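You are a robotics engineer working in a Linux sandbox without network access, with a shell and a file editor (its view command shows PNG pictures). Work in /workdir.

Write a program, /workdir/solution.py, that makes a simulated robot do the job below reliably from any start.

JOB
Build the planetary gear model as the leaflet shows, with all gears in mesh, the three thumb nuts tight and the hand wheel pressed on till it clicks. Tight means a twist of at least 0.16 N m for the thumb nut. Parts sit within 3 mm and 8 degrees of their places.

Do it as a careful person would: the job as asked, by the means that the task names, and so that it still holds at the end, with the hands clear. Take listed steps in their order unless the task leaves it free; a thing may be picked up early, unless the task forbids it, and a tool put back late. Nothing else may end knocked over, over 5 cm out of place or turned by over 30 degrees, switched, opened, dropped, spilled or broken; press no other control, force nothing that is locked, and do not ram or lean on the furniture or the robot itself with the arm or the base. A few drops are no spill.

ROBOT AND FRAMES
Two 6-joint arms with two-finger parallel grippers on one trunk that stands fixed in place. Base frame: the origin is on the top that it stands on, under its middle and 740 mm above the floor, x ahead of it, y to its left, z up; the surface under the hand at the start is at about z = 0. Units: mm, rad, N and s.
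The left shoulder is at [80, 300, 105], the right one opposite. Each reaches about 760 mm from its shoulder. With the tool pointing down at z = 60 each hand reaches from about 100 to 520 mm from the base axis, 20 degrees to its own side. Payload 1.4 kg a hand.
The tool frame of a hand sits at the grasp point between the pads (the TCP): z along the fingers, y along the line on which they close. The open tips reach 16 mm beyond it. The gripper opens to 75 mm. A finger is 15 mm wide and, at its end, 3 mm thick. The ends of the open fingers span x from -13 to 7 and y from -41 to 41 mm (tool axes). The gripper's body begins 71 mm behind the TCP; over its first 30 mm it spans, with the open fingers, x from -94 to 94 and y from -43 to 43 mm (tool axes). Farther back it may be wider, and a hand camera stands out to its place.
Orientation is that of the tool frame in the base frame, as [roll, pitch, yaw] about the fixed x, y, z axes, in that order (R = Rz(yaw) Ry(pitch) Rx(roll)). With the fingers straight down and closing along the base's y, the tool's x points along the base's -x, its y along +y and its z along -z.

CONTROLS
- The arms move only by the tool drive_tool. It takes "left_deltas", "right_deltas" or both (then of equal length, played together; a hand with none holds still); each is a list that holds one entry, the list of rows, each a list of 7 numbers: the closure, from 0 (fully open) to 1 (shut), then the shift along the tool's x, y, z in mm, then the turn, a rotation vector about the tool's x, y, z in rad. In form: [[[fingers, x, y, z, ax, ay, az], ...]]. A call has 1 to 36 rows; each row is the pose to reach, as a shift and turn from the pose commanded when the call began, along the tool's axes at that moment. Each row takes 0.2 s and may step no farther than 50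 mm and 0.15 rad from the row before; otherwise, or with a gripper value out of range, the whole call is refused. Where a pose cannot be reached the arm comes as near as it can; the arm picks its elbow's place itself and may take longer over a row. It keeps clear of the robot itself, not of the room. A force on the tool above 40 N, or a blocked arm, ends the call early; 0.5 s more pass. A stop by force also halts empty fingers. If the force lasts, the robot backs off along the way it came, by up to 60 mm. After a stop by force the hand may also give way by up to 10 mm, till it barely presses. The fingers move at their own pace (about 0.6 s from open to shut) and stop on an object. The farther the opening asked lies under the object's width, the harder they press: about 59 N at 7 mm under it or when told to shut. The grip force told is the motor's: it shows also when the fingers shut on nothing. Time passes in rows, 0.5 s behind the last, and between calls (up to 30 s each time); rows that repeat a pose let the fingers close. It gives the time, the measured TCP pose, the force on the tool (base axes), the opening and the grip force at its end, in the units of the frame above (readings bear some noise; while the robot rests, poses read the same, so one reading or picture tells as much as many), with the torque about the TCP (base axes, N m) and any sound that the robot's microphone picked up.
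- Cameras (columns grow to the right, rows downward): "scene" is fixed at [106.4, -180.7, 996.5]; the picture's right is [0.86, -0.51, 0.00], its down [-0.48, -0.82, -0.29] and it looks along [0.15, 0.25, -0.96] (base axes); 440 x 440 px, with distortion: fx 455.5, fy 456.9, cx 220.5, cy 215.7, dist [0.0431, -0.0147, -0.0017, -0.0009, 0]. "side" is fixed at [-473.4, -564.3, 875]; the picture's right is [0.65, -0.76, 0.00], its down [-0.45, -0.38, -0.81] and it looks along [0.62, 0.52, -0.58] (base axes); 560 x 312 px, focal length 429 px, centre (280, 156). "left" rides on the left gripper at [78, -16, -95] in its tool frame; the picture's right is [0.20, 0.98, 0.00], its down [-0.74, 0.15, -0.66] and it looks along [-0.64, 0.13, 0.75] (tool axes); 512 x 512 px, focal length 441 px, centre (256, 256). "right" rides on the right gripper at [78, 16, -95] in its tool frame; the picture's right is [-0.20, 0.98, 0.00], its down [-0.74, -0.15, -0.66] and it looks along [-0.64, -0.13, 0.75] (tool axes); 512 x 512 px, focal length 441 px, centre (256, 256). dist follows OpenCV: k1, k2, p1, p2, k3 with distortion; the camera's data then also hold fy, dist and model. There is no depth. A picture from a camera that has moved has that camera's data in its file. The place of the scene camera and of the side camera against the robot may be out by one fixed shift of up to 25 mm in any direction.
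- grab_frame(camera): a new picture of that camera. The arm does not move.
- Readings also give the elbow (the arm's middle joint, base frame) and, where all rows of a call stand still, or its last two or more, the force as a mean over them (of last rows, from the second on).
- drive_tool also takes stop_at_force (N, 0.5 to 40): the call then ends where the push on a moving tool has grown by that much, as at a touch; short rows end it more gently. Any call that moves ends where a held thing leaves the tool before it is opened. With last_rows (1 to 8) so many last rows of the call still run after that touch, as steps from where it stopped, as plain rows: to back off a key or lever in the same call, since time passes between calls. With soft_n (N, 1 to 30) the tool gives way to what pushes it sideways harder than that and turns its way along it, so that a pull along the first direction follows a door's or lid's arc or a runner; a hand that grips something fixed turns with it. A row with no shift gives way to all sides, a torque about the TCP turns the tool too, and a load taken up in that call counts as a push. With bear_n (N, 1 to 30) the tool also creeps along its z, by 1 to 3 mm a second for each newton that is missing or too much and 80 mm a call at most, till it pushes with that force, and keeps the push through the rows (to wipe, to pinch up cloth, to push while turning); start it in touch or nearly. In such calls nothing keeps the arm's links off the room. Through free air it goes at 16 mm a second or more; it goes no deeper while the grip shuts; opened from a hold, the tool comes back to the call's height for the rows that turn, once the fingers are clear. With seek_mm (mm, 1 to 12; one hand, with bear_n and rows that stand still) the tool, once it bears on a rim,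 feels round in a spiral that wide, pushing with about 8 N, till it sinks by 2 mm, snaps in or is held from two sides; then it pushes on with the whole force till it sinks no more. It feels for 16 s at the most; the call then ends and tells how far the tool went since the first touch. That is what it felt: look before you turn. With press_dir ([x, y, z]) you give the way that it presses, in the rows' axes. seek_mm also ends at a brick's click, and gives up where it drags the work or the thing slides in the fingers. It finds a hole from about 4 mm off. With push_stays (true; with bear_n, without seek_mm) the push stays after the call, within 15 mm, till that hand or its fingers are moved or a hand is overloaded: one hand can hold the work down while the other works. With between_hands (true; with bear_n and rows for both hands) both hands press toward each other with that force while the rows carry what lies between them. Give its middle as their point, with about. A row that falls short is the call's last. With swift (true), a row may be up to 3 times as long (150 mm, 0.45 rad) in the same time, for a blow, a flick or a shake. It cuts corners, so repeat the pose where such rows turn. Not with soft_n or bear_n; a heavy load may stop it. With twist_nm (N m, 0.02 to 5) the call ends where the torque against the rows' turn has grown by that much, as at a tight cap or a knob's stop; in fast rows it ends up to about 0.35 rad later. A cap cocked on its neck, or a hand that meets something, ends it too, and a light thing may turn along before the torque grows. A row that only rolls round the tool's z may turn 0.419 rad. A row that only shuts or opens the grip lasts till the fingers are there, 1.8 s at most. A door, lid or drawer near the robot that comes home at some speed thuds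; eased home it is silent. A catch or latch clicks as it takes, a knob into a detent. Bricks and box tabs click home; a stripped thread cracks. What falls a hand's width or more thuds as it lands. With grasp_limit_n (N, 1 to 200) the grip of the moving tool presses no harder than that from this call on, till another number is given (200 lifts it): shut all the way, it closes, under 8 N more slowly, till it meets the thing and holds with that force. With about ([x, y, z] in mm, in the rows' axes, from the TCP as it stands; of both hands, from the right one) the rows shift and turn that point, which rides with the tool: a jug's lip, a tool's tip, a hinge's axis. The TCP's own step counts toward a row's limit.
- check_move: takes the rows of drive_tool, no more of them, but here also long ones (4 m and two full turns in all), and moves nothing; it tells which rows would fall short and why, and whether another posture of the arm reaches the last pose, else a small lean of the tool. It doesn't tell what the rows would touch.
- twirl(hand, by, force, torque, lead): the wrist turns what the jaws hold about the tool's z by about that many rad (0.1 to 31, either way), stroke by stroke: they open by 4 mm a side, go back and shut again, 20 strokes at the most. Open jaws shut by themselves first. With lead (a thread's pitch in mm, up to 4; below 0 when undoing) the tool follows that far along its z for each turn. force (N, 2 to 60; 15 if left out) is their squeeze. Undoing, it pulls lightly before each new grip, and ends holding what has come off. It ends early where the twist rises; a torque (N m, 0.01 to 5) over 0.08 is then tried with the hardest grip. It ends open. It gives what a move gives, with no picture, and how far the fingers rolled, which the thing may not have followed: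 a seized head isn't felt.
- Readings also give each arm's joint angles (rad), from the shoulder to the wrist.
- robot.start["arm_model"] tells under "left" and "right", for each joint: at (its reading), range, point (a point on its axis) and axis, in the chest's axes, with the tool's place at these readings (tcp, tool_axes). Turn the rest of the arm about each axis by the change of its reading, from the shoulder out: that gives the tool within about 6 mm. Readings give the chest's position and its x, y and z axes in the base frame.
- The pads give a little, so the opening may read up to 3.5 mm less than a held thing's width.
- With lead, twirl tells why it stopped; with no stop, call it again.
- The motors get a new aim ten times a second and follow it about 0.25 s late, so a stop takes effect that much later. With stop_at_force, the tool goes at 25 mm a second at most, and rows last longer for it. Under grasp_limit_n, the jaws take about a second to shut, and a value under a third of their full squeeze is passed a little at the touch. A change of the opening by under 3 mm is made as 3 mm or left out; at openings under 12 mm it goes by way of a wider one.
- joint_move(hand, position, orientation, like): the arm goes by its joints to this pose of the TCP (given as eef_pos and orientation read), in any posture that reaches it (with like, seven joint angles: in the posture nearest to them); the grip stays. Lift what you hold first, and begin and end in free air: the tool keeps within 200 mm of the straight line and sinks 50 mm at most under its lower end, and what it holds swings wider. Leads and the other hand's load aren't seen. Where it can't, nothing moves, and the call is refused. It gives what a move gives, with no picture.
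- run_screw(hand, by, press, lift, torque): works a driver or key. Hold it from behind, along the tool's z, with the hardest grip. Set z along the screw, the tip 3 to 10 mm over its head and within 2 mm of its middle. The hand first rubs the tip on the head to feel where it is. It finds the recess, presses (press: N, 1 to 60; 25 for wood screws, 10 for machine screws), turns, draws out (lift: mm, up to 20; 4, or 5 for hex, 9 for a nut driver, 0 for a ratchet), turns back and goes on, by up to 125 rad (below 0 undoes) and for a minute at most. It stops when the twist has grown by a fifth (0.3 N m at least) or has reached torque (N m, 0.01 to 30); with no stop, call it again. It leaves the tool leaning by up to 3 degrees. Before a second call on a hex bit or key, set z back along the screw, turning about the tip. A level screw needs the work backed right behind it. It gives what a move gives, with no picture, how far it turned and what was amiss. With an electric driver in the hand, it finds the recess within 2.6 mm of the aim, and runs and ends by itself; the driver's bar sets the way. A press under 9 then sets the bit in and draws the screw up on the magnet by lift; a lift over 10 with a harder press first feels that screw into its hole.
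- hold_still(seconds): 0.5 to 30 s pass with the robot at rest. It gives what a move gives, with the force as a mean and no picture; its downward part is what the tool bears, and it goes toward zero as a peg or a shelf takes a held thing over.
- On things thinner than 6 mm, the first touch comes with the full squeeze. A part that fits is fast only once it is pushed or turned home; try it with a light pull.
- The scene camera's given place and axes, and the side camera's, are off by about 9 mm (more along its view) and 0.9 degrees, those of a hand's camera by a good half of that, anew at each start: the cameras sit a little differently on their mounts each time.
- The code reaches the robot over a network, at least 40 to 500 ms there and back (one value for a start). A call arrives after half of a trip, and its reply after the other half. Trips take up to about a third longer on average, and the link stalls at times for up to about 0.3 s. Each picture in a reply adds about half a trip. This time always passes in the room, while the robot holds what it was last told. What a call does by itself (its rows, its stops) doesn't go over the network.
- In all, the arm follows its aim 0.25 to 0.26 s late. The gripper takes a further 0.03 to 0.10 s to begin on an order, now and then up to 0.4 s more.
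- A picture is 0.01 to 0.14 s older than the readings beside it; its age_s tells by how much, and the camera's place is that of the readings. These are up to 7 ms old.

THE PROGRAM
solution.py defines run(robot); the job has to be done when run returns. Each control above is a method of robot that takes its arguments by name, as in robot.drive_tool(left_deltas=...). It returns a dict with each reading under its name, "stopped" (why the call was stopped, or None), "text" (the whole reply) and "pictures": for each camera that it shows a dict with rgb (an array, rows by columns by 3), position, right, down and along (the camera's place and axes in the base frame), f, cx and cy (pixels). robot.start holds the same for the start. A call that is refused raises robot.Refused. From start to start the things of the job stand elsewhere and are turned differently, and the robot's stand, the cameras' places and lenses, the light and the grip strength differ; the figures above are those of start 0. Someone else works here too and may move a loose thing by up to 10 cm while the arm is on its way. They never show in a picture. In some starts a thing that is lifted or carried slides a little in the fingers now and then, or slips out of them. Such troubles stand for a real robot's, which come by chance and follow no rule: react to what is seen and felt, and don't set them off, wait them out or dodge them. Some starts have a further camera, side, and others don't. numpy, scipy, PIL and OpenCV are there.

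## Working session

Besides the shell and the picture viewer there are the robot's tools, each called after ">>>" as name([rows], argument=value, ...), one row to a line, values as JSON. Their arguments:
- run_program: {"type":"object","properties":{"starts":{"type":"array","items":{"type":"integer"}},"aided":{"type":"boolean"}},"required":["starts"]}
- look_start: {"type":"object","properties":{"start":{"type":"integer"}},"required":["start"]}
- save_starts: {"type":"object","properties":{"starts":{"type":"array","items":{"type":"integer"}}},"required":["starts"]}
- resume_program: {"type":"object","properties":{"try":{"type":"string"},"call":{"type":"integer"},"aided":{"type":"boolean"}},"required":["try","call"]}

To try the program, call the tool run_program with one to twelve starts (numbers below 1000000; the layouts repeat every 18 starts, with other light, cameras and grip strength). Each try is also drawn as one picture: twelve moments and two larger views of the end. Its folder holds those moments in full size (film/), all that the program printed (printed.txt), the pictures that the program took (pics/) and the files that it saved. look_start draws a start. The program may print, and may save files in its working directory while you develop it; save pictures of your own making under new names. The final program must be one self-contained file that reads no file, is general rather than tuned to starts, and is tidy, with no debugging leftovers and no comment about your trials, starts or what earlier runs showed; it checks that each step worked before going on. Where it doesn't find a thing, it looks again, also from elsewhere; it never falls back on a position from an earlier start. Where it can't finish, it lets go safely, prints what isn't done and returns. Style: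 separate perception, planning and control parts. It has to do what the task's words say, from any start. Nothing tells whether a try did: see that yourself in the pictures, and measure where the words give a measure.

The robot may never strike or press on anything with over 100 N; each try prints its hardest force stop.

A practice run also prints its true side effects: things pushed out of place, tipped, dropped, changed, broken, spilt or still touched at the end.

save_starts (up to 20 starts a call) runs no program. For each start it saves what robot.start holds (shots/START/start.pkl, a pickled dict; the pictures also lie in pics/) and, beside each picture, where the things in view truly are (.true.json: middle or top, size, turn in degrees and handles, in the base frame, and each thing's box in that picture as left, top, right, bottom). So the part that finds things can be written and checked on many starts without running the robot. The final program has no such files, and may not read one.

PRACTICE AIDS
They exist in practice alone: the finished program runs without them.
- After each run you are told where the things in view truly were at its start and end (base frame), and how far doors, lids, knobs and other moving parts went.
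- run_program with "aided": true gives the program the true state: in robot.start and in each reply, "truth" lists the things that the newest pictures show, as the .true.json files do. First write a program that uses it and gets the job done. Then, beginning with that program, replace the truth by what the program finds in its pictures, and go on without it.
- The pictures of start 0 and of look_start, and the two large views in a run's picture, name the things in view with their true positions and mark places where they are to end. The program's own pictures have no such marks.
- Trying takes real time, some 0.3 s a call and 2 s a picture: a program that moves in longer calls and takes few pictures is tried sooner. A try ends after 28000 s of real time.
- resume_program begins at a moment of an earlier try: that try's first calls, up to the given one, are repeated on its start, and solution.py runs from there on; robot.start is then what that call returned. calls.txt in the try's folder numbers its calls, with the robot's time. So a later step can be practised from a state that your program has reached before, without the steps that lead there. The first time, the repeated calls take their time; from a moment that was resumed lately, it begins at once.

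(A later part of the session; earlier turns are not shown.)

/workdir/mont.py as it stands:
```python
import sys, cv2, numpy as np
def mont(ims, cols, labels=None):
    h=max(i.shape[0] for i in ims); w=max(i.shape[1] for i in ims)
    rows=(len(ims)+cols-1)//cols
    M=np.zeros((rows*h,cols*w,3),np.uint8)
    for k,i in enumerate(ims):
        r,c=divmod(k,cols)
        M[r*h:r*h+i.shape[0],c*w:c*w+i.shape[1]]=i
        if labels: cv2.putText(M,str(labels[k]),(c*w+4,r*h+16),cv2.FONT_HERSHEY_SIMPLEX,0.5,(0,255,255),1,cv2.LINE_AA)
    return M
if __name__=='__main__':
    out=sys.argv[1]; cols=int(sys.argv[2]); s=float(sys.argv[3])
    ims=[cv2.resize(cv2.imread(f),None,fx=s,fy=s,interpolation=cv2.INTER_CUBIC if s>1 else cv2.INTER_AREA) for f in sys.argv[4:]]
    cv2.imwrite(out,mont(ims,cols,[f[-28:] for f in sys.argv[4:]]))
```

View /workdir/runs/002_start5/film.png

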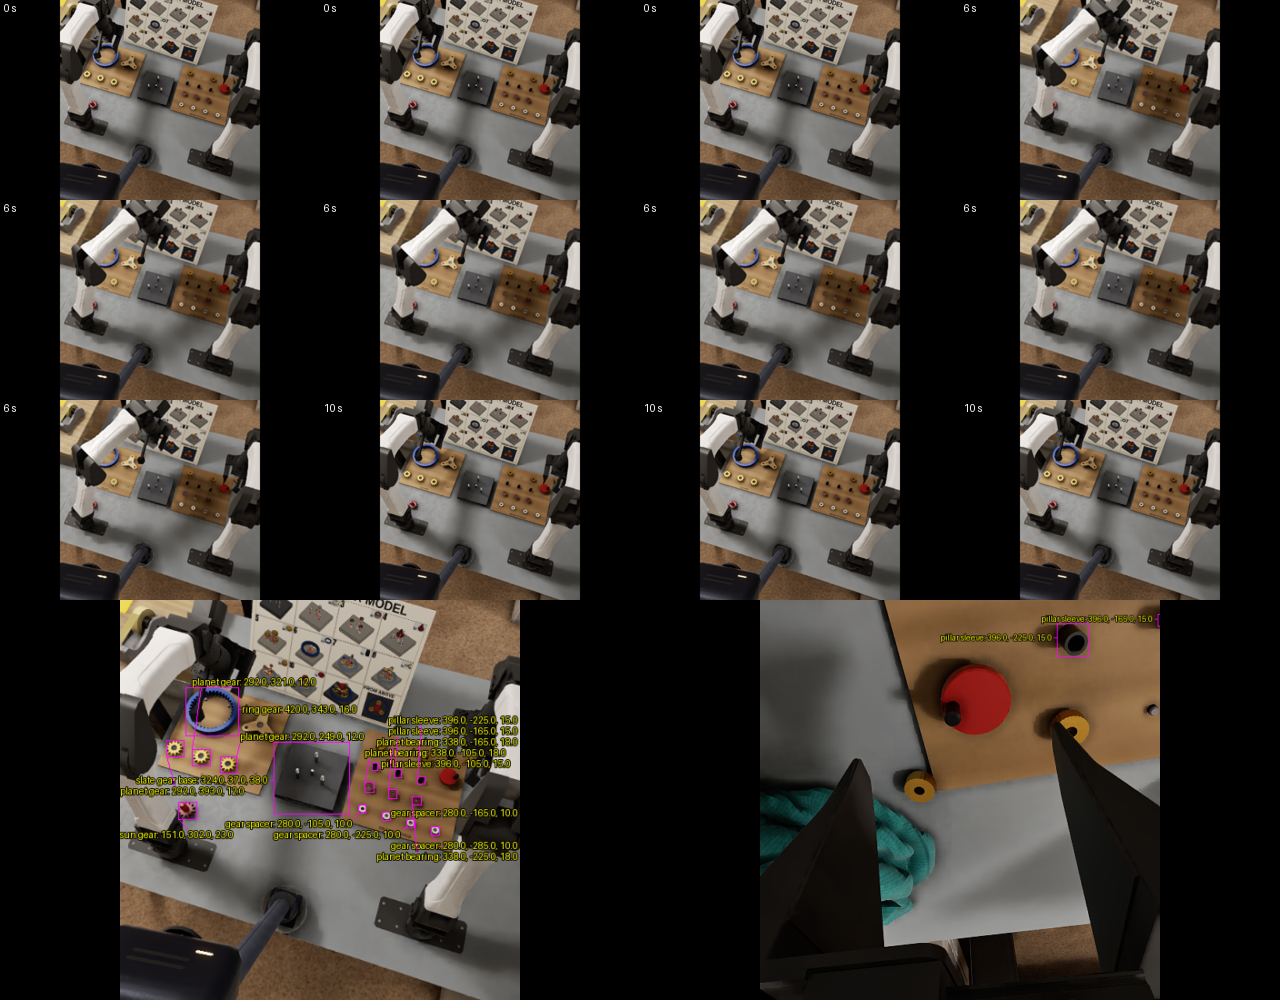

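```bash
cd /workdir; python3 - <<'E'
import cv2,glob
from mont import mont
fs=sorted(glob.glob('runs/002_start5/pics/0[01]?_left.png'))[1:7]
ims=[cv2.rotate(cv2.imread(f),cv2.ROTATE_180) for f in fs]
cv2.imwrite('view/a.png',mont(ims,3))
E
grep -i "reach\|short" runs/002_start5/printed.txt | cut -c1-300
```

```text
left hand out of reach, approached as far as the arm can: row 1 (row 1: joint 4 at its end (1 is at the shoulder); short by 24.0 mm and 0.0 rad)
['stopped', 'text', 'time', 'left_eef_pos', 'left_orientation', 'left_contact_force', 'left_wrist_torque', 'left_grip_width', 'left_gripper_force', 'left_joint angles', 'left_elbow', 'left hand out of reach, approached as far as the arm can', 'right_eef_pos', 'right_orientation', 'right_contact_forc
left hand out of reach, approached as far as the arm can: row 2 (row 2: joint 4 at its end (1 is at the shoulder); short by 23.0 mm and 0.0 rad)
left hand out of reach, approached as far as the arm can: row 1 (row 1: joint 4 at its end (1 is at the shoulder); short by 23.0 mm and 0.0 rad)
```

View /workdir/view/a.png

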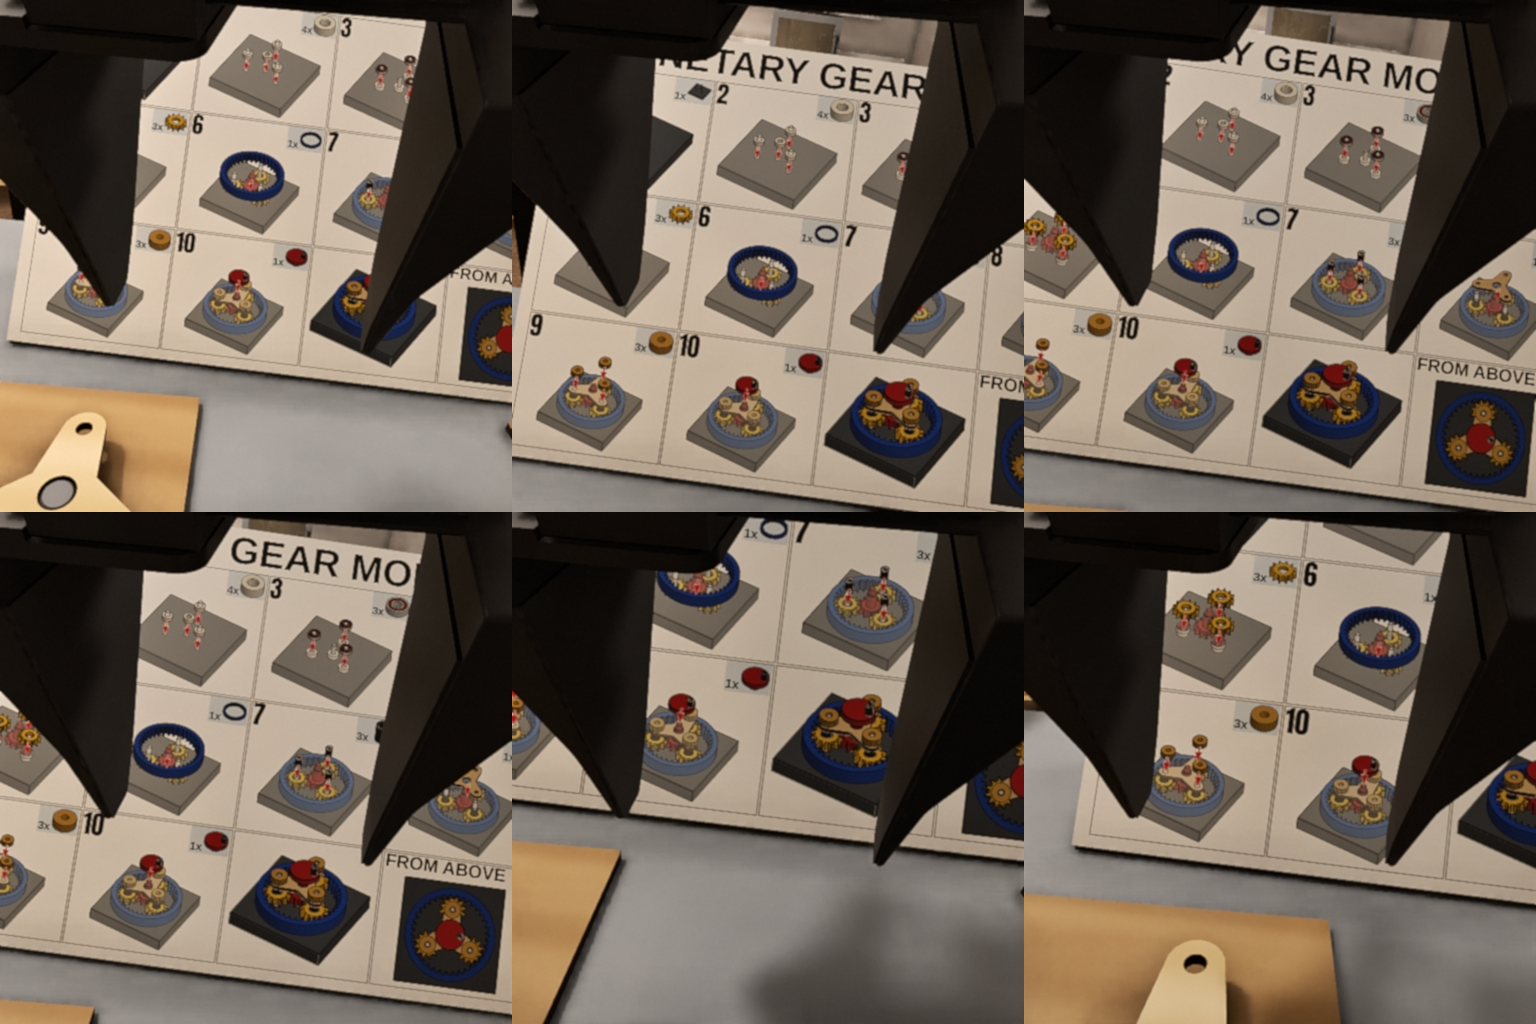

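```bash
cd /workdir; cat > devlib.py <<'E'
import numpy as np, os, sys, time, pickle
from scipy.spatial.transform import Rotation as Rot
np.set_printoptions(precision=2, suppress=True, linewidth=200)
def down(yaw=0,pitch=0):
    return Rot.from_euler('z',yaw).as_matrix()@Rot.from_euler('y',-pitch).as_matrix()@np.diag([-1.,1,-1])
class Arm:
    n=0
    def __init__(s, robot, side):
        s.robot, s.side = robot, side
        s.g = 1-robot.start[side+'_grip_width']/75
        s.g=min(max(s.g,0),1)
        s.take(robot.start)
    def take(s,r):
        s.r=r
        s.p = np.array(r[s.side+'_eef_pos'],float)
        s.R = Rot.from_euler('xyz', r[s.side+'_orientation']).as_matrix()
        s.q = np.array(r[s.side+'_joint angles']); s.F=np.array(r[s.side+'_contact_force']); s.w=r[s.side+'_grip_width']
        for k in r:
            if 'reach' in k: print('  SHORT',r[k])
        if r.get('stopped'): print('  STOP',r['stopped'])
        return r
    def rows(s,rows,**kw):
        rows=[[float(x) for x in r] for r in rows]
        return s.take(s.robot.drive_tool(**{s.side+'_deltas':[rows]}, **kw))
    def go(s, p, R=None, step=40, hold=0, **kw):
        p = np.array(p,float)
        if R is None: R=s.R
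        d = s.R.T@(p-s.p); w = Rot.from_matrix(s.R.T@R).as_rotvec()
        n = max(1,int(np.ceil(max(np.linalg.norm(d)/step, np.linalg.norm(w)/0.14))))
        rows=[[s.g]+list(d*k/n)+list(w*k/n) for k in range(1,n+1)]
        rows+=rows[-1:]*hold
        return s.rows(rows,**kw)
    def by(s,d,**kw): return s.go(s.p+np.array(d),**kw)
    def grip(s,g,**kw):
        s.g=g
        return s.rows([[g,0,0,0,0,0,0]]*2,**kw)
    def snap(s,tag='',cam=None):
        cam=cam or s.side
        r=s.robot.grab_frame(camera=cam)
        Arm.n+=1
        d=dict(pic=r['pictures'][cam],read={k:v for k,v in s.r.items() if k not in('pictures','truth')},truth=r.get('truth'),tag=tag,side=cam)
        pickle.dump(d,open('snap%03d_%s.pkl'%(Arm.n,tag),'wb'))
        return d
E
cat > solution.py <<'E'
import sys; sys.path.insert(0,'/workdir')
from devlib import *
def run(robot):
    t0=time.time()
    L=Arm(robot,'left'); R=Arm(robot,'right')
    print(robot.start['truth'])
    L.go([330,200,130],down(-0.5))
    for yaw in (-0.8,0,-1.6,-2.3,0.7):
        c=np.array([324,37,0.])
        for z,back in ((130,40),(100,0)):
            p=c+np.array([-np.cos(yaw)*back,-np.sin(yaw)*back,z])
            L.go(p,down(yaw)); L.go(p,down(yaw)); d=L.snap('base')
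            print(yaw,L.p,L.q,time.time()-t0,L.r['time'])
    print(d['truth'])
    L.go([324,37,120],down(-0.8))
    for g in (0.3,0.6,0.76,1.0,0):
        L.grip(g); L.snap('fingers'); print(g,L.w)
    for tag,c,z in (('bridge',(425,207),60),('ring',(420,343),75),('planet',(292,321),45),('sun',(151,302),85)):
        for yaw in (0,-1.2):
            p=np.array([c[0],c[1],z])
            if yaw==0: L.go([c[0],c[1],110],down(yaw))
            L.go(p,down(yaw)); L.go(p,down(yaw)); L.snap(tag)
            print(tag,yaw,L.p,L.q,time.time()-t0,L.r['time'])
        L.go([c[0],c[1],110],down(0))
    L.go([300,330,130],down(0))
    for tag,c,z in (('wheel',(440,-290),70),('nut',(454,-225),50),('sleeve',(396,-165),50),('bearing',(338,-165),45),('spacer',(280,-165),40)):
        for yaw,pitch,dz in ((0,0,0),(0.5,0.4,10)):
            p=np.array([c[0],c[1],z+dz])
            R.go(p,down(yaw,pitch)); R.go(p,down(yaw,pitch)); R.snap(tag)
            print(tag,yaw,R.p,R.q,time.time()-t0,R.r['time'])
    R.go([324,-20,120],down(0.8))
    for ax in range(3):
        print('axis',ax)
        for sgn in (1,-1,-1,1):
            for k in range(5):
                d=np.zeros(3); d[ax]=sgn
                p=R.p; R.by(d); print(sgn,R.p,R.p-p,R.F)
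    print(time.time()-t0,R.r['time'])
E
```

```text
(no output)
```

>>> run_program(starts=[5], aided=true)

```text
start 5: the program ran to its end; ended at 153 s after 166 calls; force stops 0; side effects: none; picture: runs/003_start5/film.png
truly, at the start (base frame, mm): slate gear base middle [324.0, 37.0, 38.0], turned -90.0 degrees; gear spacer middle [280.0, -105.0, 10.0], turned -90.0 degrees; gear spacer middle [280.0, -165.0, 10.0], turned -90.0 degrees; gear spacer middle [280.0, -225.0, 10.0], turned -90.0 degrees; gear spacer middle [280.0, -285.0, 10.0], turned -90.0 degrees; planet bearing middle [338.0, -105.0, 18.0], turned -90.0 degrees; planet gear middle [292.0, 393.0, 12.0], turned -90.0 degrees; pillar sleeve middle [396.0, -105.0, 15.0], turned -90.0 degrees; planet bearing middle [338.0, -165.0, 18.0], turned -90.0 degrees; planet gear middle [292.0, 321.0, 12.0], turned -90.0 degrees; pillar sleeve middle [396.0, -165.0, 15.0], turned -90.0 degrees; planet bearing middle [338.0, -225.0, 18.0], turned -90.0 degrees; planet gear middle [292.0, 249.0, 12.0], turned -90.0 degrees; pillar sleeve middle [396.0, -225.0, 15.0], turned -90.0 degrees; sun gear middle [151.0, 302.0, 23.0], turned 6.0 degrees; ring gear middle [420.0, 343.0, 16.0], turned -90.0 degrees
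truly, at the end (base frame, mm): slate gear base middle [324.0, 37.0, 38.0], turned -90.0 degrees; gear spacer middle [280.0, -105.0, 10.0], turned -90.0 degrees; gear spacer middle [280.0, -165.0, 10.0], turned -90.0 degrees; gear spacer middle [280.0, -225.0, 10.0], turned -90.0 degrees; gear spacer middle [280.0, -285.0, 10.0], turned -90.0 degrees; planet bearing middle [338.0, -105.0, 18.0], turned -90.0 degrees; planet gear middle [292.0, 393.0, 12.0], turned -90.0 degrees; pillar sleeve middle [396.0, -105.0, 15.0], turned -90.0 degrees; planet bearing middle [338.0, -165.0, 18.0], turned -90.0 degrees; planet gear middle [292.0, 321.0, 12.0], turned -90.0 degrees; pillar sleeve middle [396.0, -165.0, 15.0], turned -90.0 degrees; planet bearing middle [338.0, -225.0, 18.0], turned -90.0 degrees; planet gear middle [292.0, 249.0, 12.0], turned -90.0 degrees; pillar sleeve middle [396.0, -225.0, 15.0], turned -90.0 degrees; sun gear middle [151.0, 302.0, 23.0], turned 6.0 degrees; ring gear middle [420.0, 343.0, 16.0], turned -90.0 degrees
.7 0.8]
1 [319.  -20.7 120.2] [0.5 0.3 0.1] [ 0.2 -1.1 -0.3]
1 [321.  -19.9 121.7] [2.  0.8 1.5] [-2.2 -2.  -0.9]
1 [321.2 -19.7 121.8] [0.2 0.2 0.1] [-1.5 -1.  -0.2]
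1 [322.  -19.7 121.3] [ 0.8  0.  -0.5] [-1.6 -1.6 -1.4]
1 [323.8 -18.8 121.7] [1.8 0.9 0.4] [-0.9 -1.7 -1.7]
axis 1
1 [323.5 -18.3 121.3] [-0.3  0.5 -0.4] [-0.9 -2.  -0.6]
1 [323.1 -17.8 121.7] [-0.4  0.5  0.4] [-1.7 -1.2 -0.9]
1 [323.8 -16.9 121.1] [ 0.7  0.9 -0.6] [-1.2 -1.5 -0.9]
1 [323.8 -16.  121.2] [0.  0.9 0.1] [-0.6 -0.3  0.2]
1 [324.  -14.7 121.6] [0.2 1.3 0.4] [-1.6 -1.2 -1.3]
-1 [324.1 -14.6 121.7] [0.1 0.1 0.1] [-0.8 -2.  -1.3]
-1 [323.6 -16.  120.6] [-0.5 -1.4 -1.1] [1.4 1.2 0.7]
-1 [323.4 -17.7 119.5] [-0.2 -1.7 -1.1] [1.7 2.2 1.3]
-1 [323.  -18.9 119.9] [-0.4 -1.2  0.4] [-1.4 -0.3  0. ]
-1 [323.3 -19.2 120.1] [ 0.3 -0.3  0.2] [ 1.   2.3 -0.2]
-1 [322.5 -21.  119.9] [-0.8 -1.8 -0.2] [1.1 2.2 1.2]
-1 [322.6 -21.9 120.2] [ 0.1 -0.9  0.3] [2.3 1.6 1.2]
-1 [322.9 -22.6 119.8] [ 0.3 -0.7 -0.4] [1.6 0.4 0.3]
-1 [322.7 -23.4 120. ] [-0.2 -0.8  0.2] [ 1.2  1.5 -0.5]
-1 [322.  -24.3 120.3] [-0.7 -0.9  0.3] [1.5 1.9 0.5]
1 [322.2 -23.9 120. ] [ 0.2  0.4 -0.3] [-0.8 -1.1  0. ]
1 [322.3 -23.9 120.1] [0.1 0.  0.1] [-0.7 -0.3 -1. ]
1 [323.6 -21.2 120.9] [1.3 2.7 0.8] [-1.4 -1.8  0.2]
1 [324.  -20.7 121.3] [0.4 0.5 0.4] [-1.4 -1.9 -1. ]
1 [324.7 -19.7 120.9] [ 0.7  1.  -0.4] [-1.5 -2.2 -1. ]
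axis 2
1 [324.1 -19.8 121.8] [-0.6 -0.1  0.9] [-1.4 -1.7 -1.2]
1 [324.4 -19.  123.4] [0.3 0.8 1.6] [-1.6 -1.5 -0.5]
1 [324.9 -19.3 123.8] [ 0.5 -0.3  0.4] [-1.5 -2.4 -1.3]
1 [325.2 -18.5 124.5] [0.3 0.8 0.7] [-1.9 -1.8 -1.5]
1 [326.4 -17.2 125.5] [1.2 1.3 1. ] [ 0.9 -0.1 -0.4]
-1 [326.  -17.2 124.9] [-0.4  0.  -0.6] [0.8 1.2 0.9]
-1 [325.3 -18.6 123.4] [-0.7 -1.4 -1.5] [0.6 1.2 0.3]
-1 [325.2 -18.5 123.2] [-0.1  0.1 -0.2] [1.  0.8 0.7]
-1 [324.  -19.3 121.9] [-1.2 -0.8 -1.3] [1.1 1.3 0.6]
-1 [323.6 -19.7 120.8] [-0.4 -0.4 -1.1] [0.2 1.  0.3]
-1 [322.7 -20.3 119.6] [-0.9 -0.6 -1.2] [2.3 2.  0.9]
-1 [322.6 -20.7 118.3] [-0.1 -0.4 -1.3] [2.2 0.8 1.4]
-1 [322.6 -20.4 117.1] [ 0.   0.3 -1.2] [1.9 1.7 0.5]
-1 [322.7 -20.1 116.8] [ 0.1  0.3 -0.3] [-1.  -0.2 -1.1]
-1 [322.5 -20.6 114.8] [-0.2 -0.5 -2. ] [-0.4 -0.9  0.1]
1 [323.8 -19.8 116.4] [1.3 0.8 1.6] [-1.1  0.  -0.7]
1 [324.2 -19.2 118.5] [0.4 0.6 2.1] [-1.  -1.3 -1.4]
1 [324.6 -19.7 119.1] [ 0.4 -0.5  0.6] [-2.5 -1.1 -1.2]
1 [324.3 -19.6 119.7] [-0.3  0.1  0.6] [-1.  -1.2 -0.8]
1 [324.2 -19.3 121. ] [-0.1  0.3  1.3] [-1.1 -0.7 -1.4]
133.85167932510376 153.0
```

```bash
cd /workdir; ls runs/003_start5/*.pkl | xargs -n1 basename | tr '\n' ' '; head -75 runs/003_start5/printed.txt | cut -c1-330; cat > sv.py <<'E'
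import sys,pickle,cv2,glob,numpy as np
from mont import mont
def load(f): return pickle.load(open(f,'rb'))
def bgr(d): return np.ascontiguousarray(d['pic']['rgb'][:,:,::-1])
if __name__=='__main__':
    out=sys.argv[1]; cols=int(sys.argv[2]); s=float(sys.argv[3])
    ims=[cv2.resize(cv2.rotate(bgr(load(f)),cv2.ROTATE_180),None,fx=s,fy=s,interpolation=cv2.INTER_CUBIC if s>1 else cv2.INTER_AREA) for f in sys.argv[4:]]
    cv2.imwrite(out,mont(ims,cols,[f.split('/')[-1][4:-4] for f in sys.argv[4:]]))
E
python3 sv.py view/a.png 3 1 runs/003_start5/snap00[1-6]*.pkl
```

```text
snap001_base.pkl snap002_base.pkl snap003_base.pkl snap004_base.pkl snap005_base.pkl snap006_base.pkl snap007_base.pkl snap008_base.pkl snap009_base.pkl snap010_base.pkl snap011_fingers.pkl snap012_fingers.pkl snap013_fingers.pkl snap014_fingers.pkl snap015_fingers.pkl snap016_bridge.pkl snap017_bridge.pkl snap018_ring.pkl snap019_ring.pkl snap020_planet.pkl snap021_planet.pkl snap022_sun.pkl snap023_sun.pkl snap024_wheel.pkl snap025_wheel.pkl snap026_nut.pkl snap027_nut.pkl snap028_sleeve.pkl snap029_sleeve.pkl snap030_bearing.pkl snap031_bearing.pkl snap032_spacer.pkl snap033_spacer.pkl [{'name': 'slate gear base', 'centre': [324.0, 37.0, 38.0], 'size': [150.0, 150.0, 76.0], 'yaw': -90.0, 'tilt': 0, 'foot_top_z': [0.0, 76.0]}, {'name': 'gear spacer', 'centre': [280.0, -105.0, 10.0], 'size': [18.0, 18.0, 8.0], 'yaw': -90.0, 'tilt': 0, 'foot_top_z': [6.0, 14.0]}, {'name': 'gear spacer', 'centre': [280.0, -165.0, 
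-0.8 [295.2  64.8 129.6] [ 0.79  0.41  0.    1.31  1.42  1.57 -0.02] 3.4379758834838867 3.7
-0.8 [326.   36.2  99.2] [ 0.78  0.59  0.    1.17  1.39  1.57 -0.02] 5.568847179412842 5.7
0 [282.9  38.  130.7] [0.78 0.4  0.   1.32 1.43 1.57 0.78] 8.146095991134644 8.5
0 [324.7  36.8  99.5] [0.7  0.53 0.   1.25 1.36 1.57 0.71] 10.185205459594727 10.6
-1.6 [326.2  77.2 129.9] [ 0.79  0.41  0.    1.31  1.42  1.57 -0.81] 13.936389207839966 14.6
-1.6 [322.9  36.  100.3] [ 0.87  0.52  0.    1.26  1.36  1.57 -0.73] 15.943501710891724 16.6
-2.3 [349.6  68.1 129.3] [ 0.79  0.39  0.    1.34  1.42  1.57 -1.51] 18.664974212646484 19.2
-2.3 [324.1  37.4  98.8] [ 0.9   0.41  0.    1.43  1.3   1.57 -1.41] 20.637430429458618 21.2
0.7 [293.3  10.6 129.6] [0.78 0.39 0.   1.34 1.41 1.57 1.48] 25.492751121520996 27.2
0.7 [324.6  36.2  99.7] [0.67 0.42 0.   1.42 1.3  1.57 1.37] 27.930173635482788 29.2
[{'name': 'slate gear base', 'centre': [324.0, 37.0, 38.0], 'size': [150.0, 150.0, 76.0], 'yaw': -90.0, 'tilt': 0, 'foot_top_z': [0.0, 76.0]}, {'name': 'gear spacer', 'centre': [280.0, -105.0, 10.0], 'size': [18.0, 18.0, 8.0], 'yaw': -90.0, 'tilt': 0, 'foot_top_z': [6.0, 14.0]}, {'name': 'gear spacer', 'centre': [280.0, -165.0, 
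0.3 53.0
0.6 30.0
0.76 18.1
1.0 0.0
0 75.0
bridge 0 [424.7 207.   58.2] [0.22 0.6  0.   1.31 1.24 1.57 0.23] 42.02989864349365 43.6
bridge -1.2 [425.6 206.9  60.2] [ 0.34  0.53  0.    1.41  1.2   1.57 -0.86] 44.99185872077942 47.0
ring 0 [420.7 343.7  75.3] [-0.11  0.54  0.    1.34  1.26  1.57 -0.11] 49.45093488693237 52.7
ring -1.2 [420.9 342.2  74.9] [-0.01  0.41  0.    1.52  1.21  1.57 -1.21] 52.529284715652466 56.1
planet 0 [290.3 320.7  44.3] [-0.08  0.07  0.    2.08  1.    1.57 -0.07] 57.58125591278076 62.0
planet -1.2 [291.6 320.7  45.5] [ 0.08 -0.04  0.    2.19  0.99  1.57 -1.11] 60.38984131813049 65.5
  SHORT row 4 (row 4: the arm would meet the robot's body; short by 6.0 mm and 0.0 rad)
  SHORT row 1 (row 1: the arm would meet the robot's body; short by 26.0 mm and 0.0 rad)
  SHORT row 1 (row 1: the arm would meet the robot's body; short by 27.0 mm and 0.0 rad)
sun 0 [158.4 302.7 111. ] [-0.02 -0.52  0.    2.26  1.39  1.57 -0.02] 65.16300535202026 71.2
  SHORT row 1 (row 1: the arm would meet the robot's body; short by 4.0 mm and 0.14 rad)
  SHORT row 1 (row 1: the arm would meet the robot's body; short by 3.0 mm and 0.14 rad)
sun -1.2 [158.3 302.7 111. ] [-0.02 -0.52  0.    2.26  1.39  1.57 -0.02] 67.13545227050781 73.0
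  SHORT row 1 (row 1: the arm would meet the robot's body; short by 7.0 mm and 0.0 rad)
wheel 0 [ 441.8 -289.8   69.2] [0.02 0.62 0.   1.23 1.29 1.57 0.02] 71.04265427589417 77.3
wheel 0.5 [ 439.6 -289.7   79.9] [-0.01  0.25  0.    1.73  0.81  1.38 -0.47] 73.9472804069519 79.9
nut 0 [ 454.8 -225.9   48.9] [0.17 0.71 0.   1.16 1.27 1.57 0.16] 76.72151255607605 82.7
nut 0.5 [ 454.  -225.4   61.2] [ 0.17  0.32  0.    1.71  0.73  1.44 -0.31] 79.22523236274719 85.5
sleeve 0 [ 395.9 -164.2   50.2] [0.34 0.54 0.   1.44 1.17 1.57 0.34] 81.70348620414734 88.1
sleeve 0.5 [ 396.  -165.6   60.2] [ 0.37  0.17  0.    1.9   0.67  1.52 -0.12] 84.27709150314331 90.7
bearing 0 [ 337.7 -164.4   44.9] [0.4  0.34 0.   1.75 1.06 1.57 0.4 ] 86.73883032798767 93.3
bearing 0.5 [ 338.4 -164.2   55.1] [ 0.45 -0.02  0.    2.13  0.62  1.55 -0.04] 89.12017846107483 95.9
spacer 0 [ 280.8 -165.1   39.7] [0.47 0.15 0.   2.01 0.98 1.57 0.47] 91.47053718566895 98.5
spacer 0.5 [ 280.5 -164.5   50.3] [ 0.56 -0.21  0.    2.32  0.63  1.59  0.05] 94.01322293281555 101.2
axis 0
1 [325.2 -18.8 122.7] [ 0.1 -0.1 -0.4] [-0.6  0.7  0.6]
1 [326.1 -19.  122.4] [ 0.9 -0.2 -0.3] [-1.2  0.6 -0.1]
1 [326.3 -19.1 121.9] [ 0.2 -0.1 -0.5] [-2.3 -1.9  0.7]
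1 [327.6 -18.5 121.3] [ 1.3  0.6 -0.6] [-1.4 -1.5 -0.8]
1 [328.4 -19.4 121.7] [ 0.8 -0.9  0.4] [-2.1 -1.4 -1.7]
-1 [328.3 -19.  121.3] [-0.1  0.4 -0.4] [0.3 1.  1.2]
-1 [326.9 -19.7 120.6] [-1.4 -0.7 -0.7] [0.8 1.3 0.4]
-1 [325.  -20.1 120.4] [-1.9 -0.4 -0.2] [0.6 1.7 0. ]
-1 [323.9 -20.7 120.4] [-1.1 -0.6  0. ] [1.9 1.4 0.8]
-1 [322.5 -21.  119.8] [-1.4 -0.3 -0.6] [1.7 2.4 0.5]
-1 [322.1 -20.5 119.6] [-0.4  0.5 -0.2] [1.  0.5 0.6]
-1 [321.  -20.3 119.8] [-1.1  0.2  0.2] [1.6 0.8 0.1]
-1 [321.  -20.7 120. ] [ 0.  -0.4  0.2] [1.4 1.7 0.6]
-1 [319.9 -20.4 120.5] [-1.1  0.3  0.5] [2.2 1.2 0.8]
-1 [318.5 -21.  120.1] [-1.4 -0.6 -0.4] [1.7 2.7 0.8]
1 [319.  -20.7 120.2] [0.5 0.3 0.1] [ 0.2 -1.1 -0.3]
1 [321.  -19.9 121.7] [2.  0.8 1.5] [-2.2 -2.  -0.9]
1 [321.2 -19.7 121.8] [0.2 0.2 0.1] [-1.5 -1.  -0.2]
1 [322.  -19.7 121.3] [ 0.8  0.  -0.5] [-1.6 -1.6 -1.4]
1 [323.8 -18.8 121.7] [1.8 0.9 0.4] [-0.9 -1.7 -1.7]
axis 1
1 [323.5 -18.3 121.3] [-0.3  0.5 -0.4] [-0.9 -2.  -0.6]
1 [323.1 -17.8 121.7] [-0.4  0.5  0.4] [-1.7 -1.2 -0.9]
1 [323.8 -16.9 121.1] [ 0.7  0.9 -0.6] [-1.2 -1.5 -0.9]
1 [323.8 -16.  121.2] [0.  0.9 0.1] [-0.6 -0.3  0.2]
1 [324.  -14.7 121.6] [0.2 1.3 0.4] [-1.6 -1.2 -1.3]
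-1 [324.1 -14.6 121.7] [0.1 0.1 0.1] [-0.8 -2.  -1.3]
-1 [323.6 -16.  120.6] [-0.5 -1.4 -1.1] [1.4 1.2 0.7]
-1 [323.4 -17.7 119.5] [-0.2 -1.7 -1.1] [1.7 2.2 1.3]
-1 [323.  -18.9 119.9] [-0.4 -1.2  0.4] [-1.4 -0.3  0. ]
-1 [323.3 -19.2 120.1] [ 0.3 -0.3  0.2] [ 1.   2.3 -0.2]
-1 [322.5 -21.  119.9] [-0.8 -1.8 -0.2] [1.1 2.2 1.2]
-1 [322.6 -21.9 120.2] [ 0.1 -0.9  0.3] [2.3 1.6 1.2]
```

View /workdir/view/a.png

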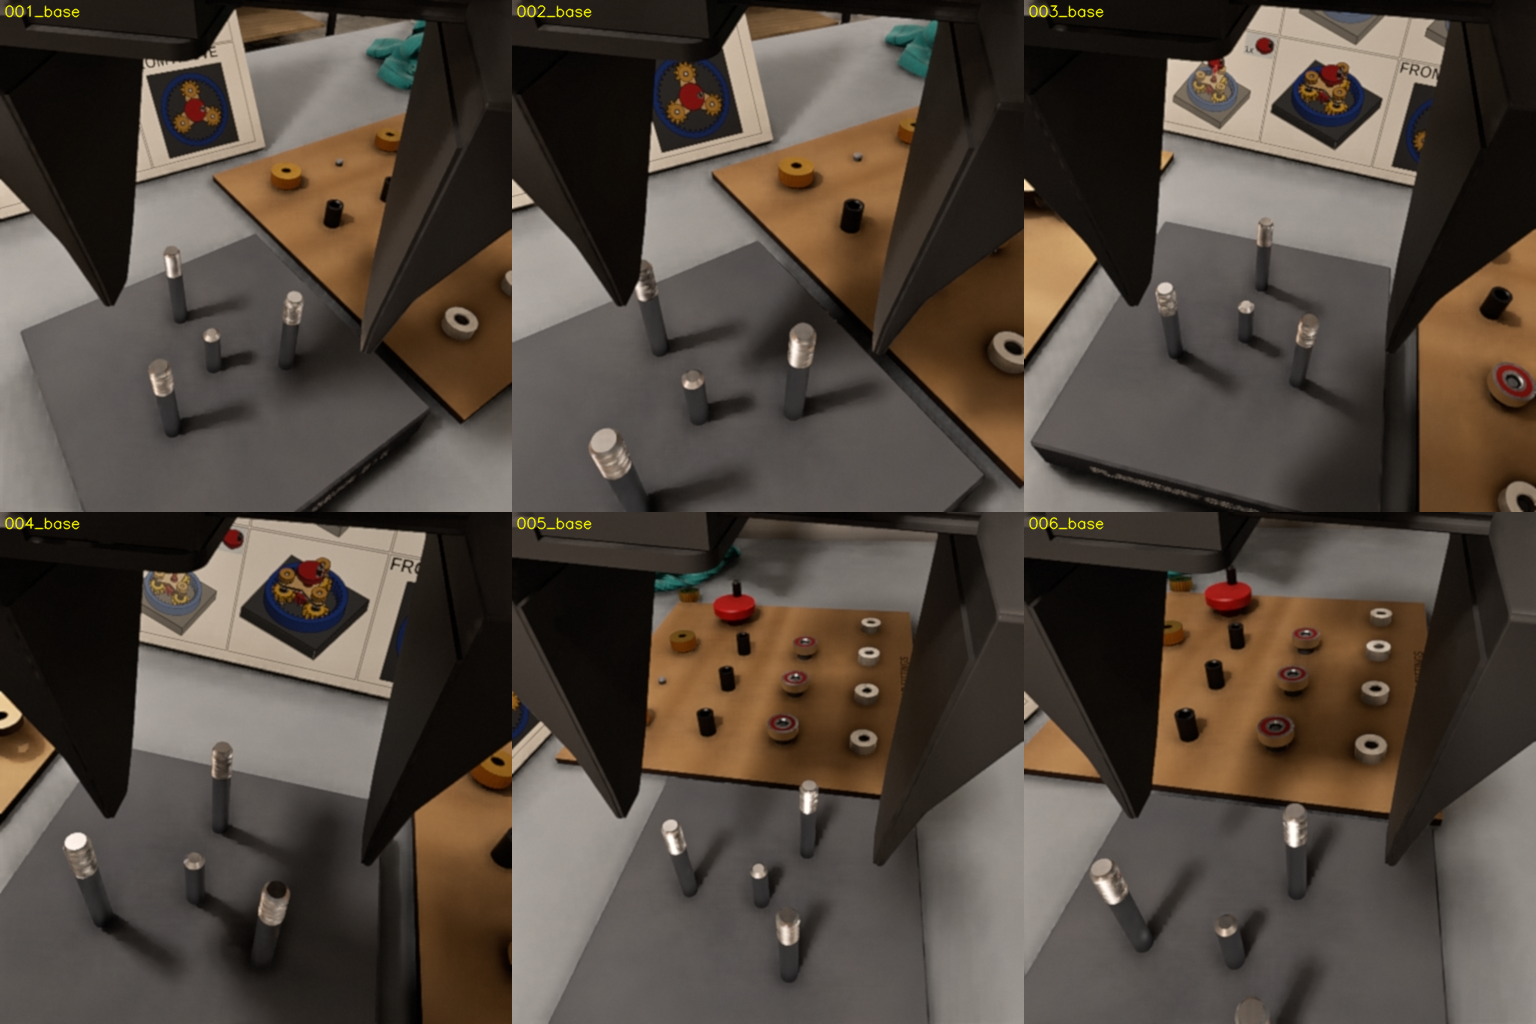

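```bash
cd /workdir; python3 sv.py view/a.png 3 1 runs/003_start5/snap01[3-9]*.pkl runs/003_start5/snap02[0-1]*.pkl; python3 sv.py view/b.png 3 1 runs/003_start5/snap02[4-9]*.pkl runs/003_start5/snap03[0-2]*.pkl
```

```text
(no output)
```

View /workdir/view/a.png

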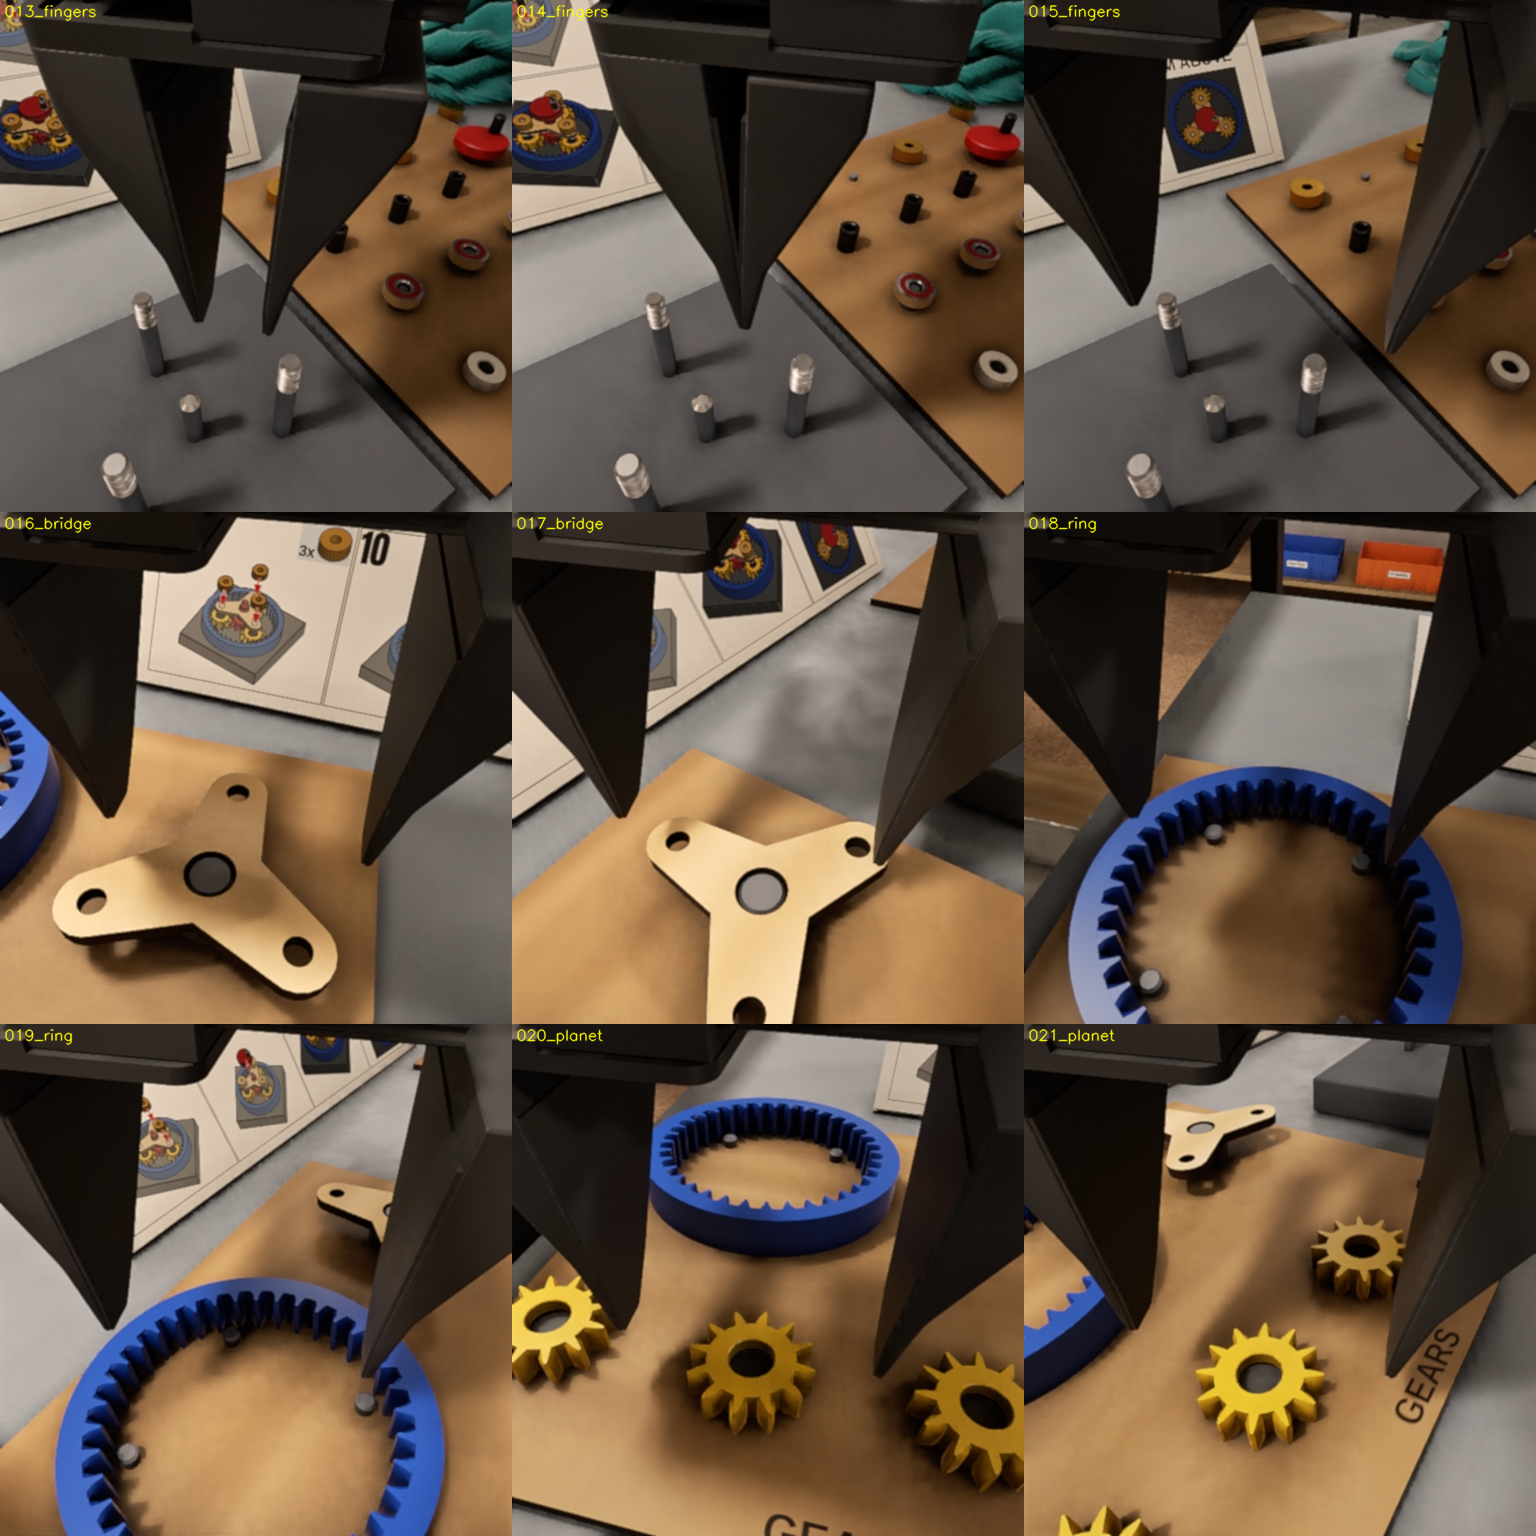

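View /workdir/view/b.png

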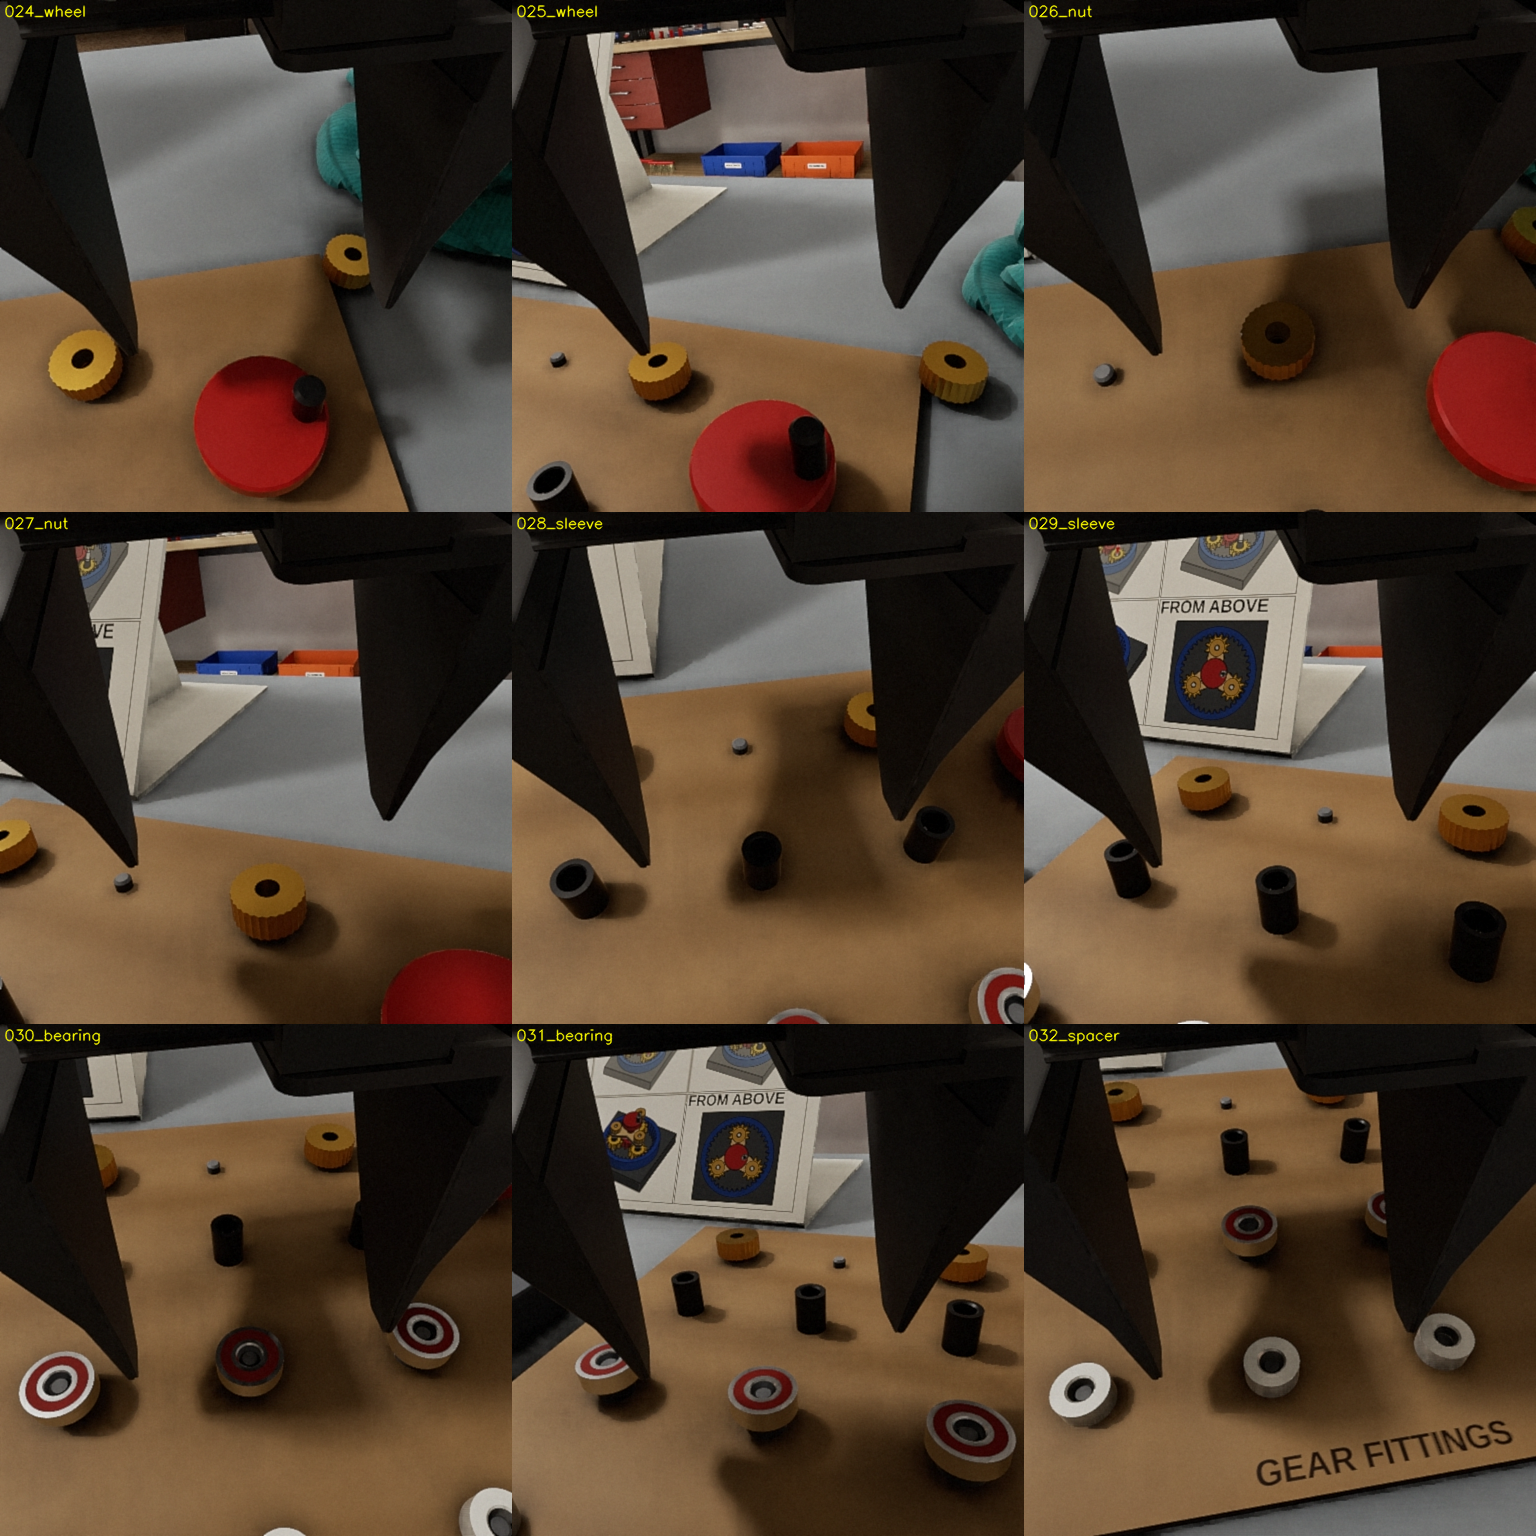

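```bash
cd /workdir; cat > ov.py <<'E'
import numpy as np, cv2, sys, glob
from sv import *
def proj(pic,P):
    d=np.asarray(P,float)-pic['position']
    z=d@pic['along']
    return np.stack([pic['cx']+pic['f']*(d@pic['right'])/z, pic['cy']+pic['f']*(d@pic['down'])/z],-1)
def circ(c,r,n=40):
    a=np.linspace(0,2*np.pi,n); return np.array(c)+np.stack([r*np.cos(a),r*np.sin(a),0*a],-1)
ims=[]
for f in sorted(glob.glob('runs/003_start5/snap0[01]*base.pkl'))[:10:1]:
    d=load(f); im=bgr(d); pic=d['pic']
    c=np.array([324,37,24.])
    def pl(P,col=(0,255,0)): cv2.polylines(im,[(proj(pic,P)*16).astype(np.int32)],False,col,1,cv2.LINE_AA,4)
    pl(c+np.array([[75,75,0],[75,-75,0],[-75,-75,0],[-75,75,0],[75,75,0]]))
    for a in (0,120,240):
        p=c+36*np.array([np.cos(np.radians(a)),np.sin(np.radians(a)),0]); pl(circ(p,4)); pl(circ(p+[0,0,52],3))
    pl(circ(c,4))
    for t in d['truth'][1:]:
        if abs(t['centre'][1]-37)<220: pl(circ([*t['centre'][:2],t['foot_top_z'][1]],t['size'][0]/2),(255,0,255))
    ims.append(cv2.rotate(im,cv2.ROTATE_180))
cv2.imwrite('view/a.png',mont([ims[i] for i in (0,2,4,6,7,8)],3))
E
python3 ov.py
```

```text
(no output)
```

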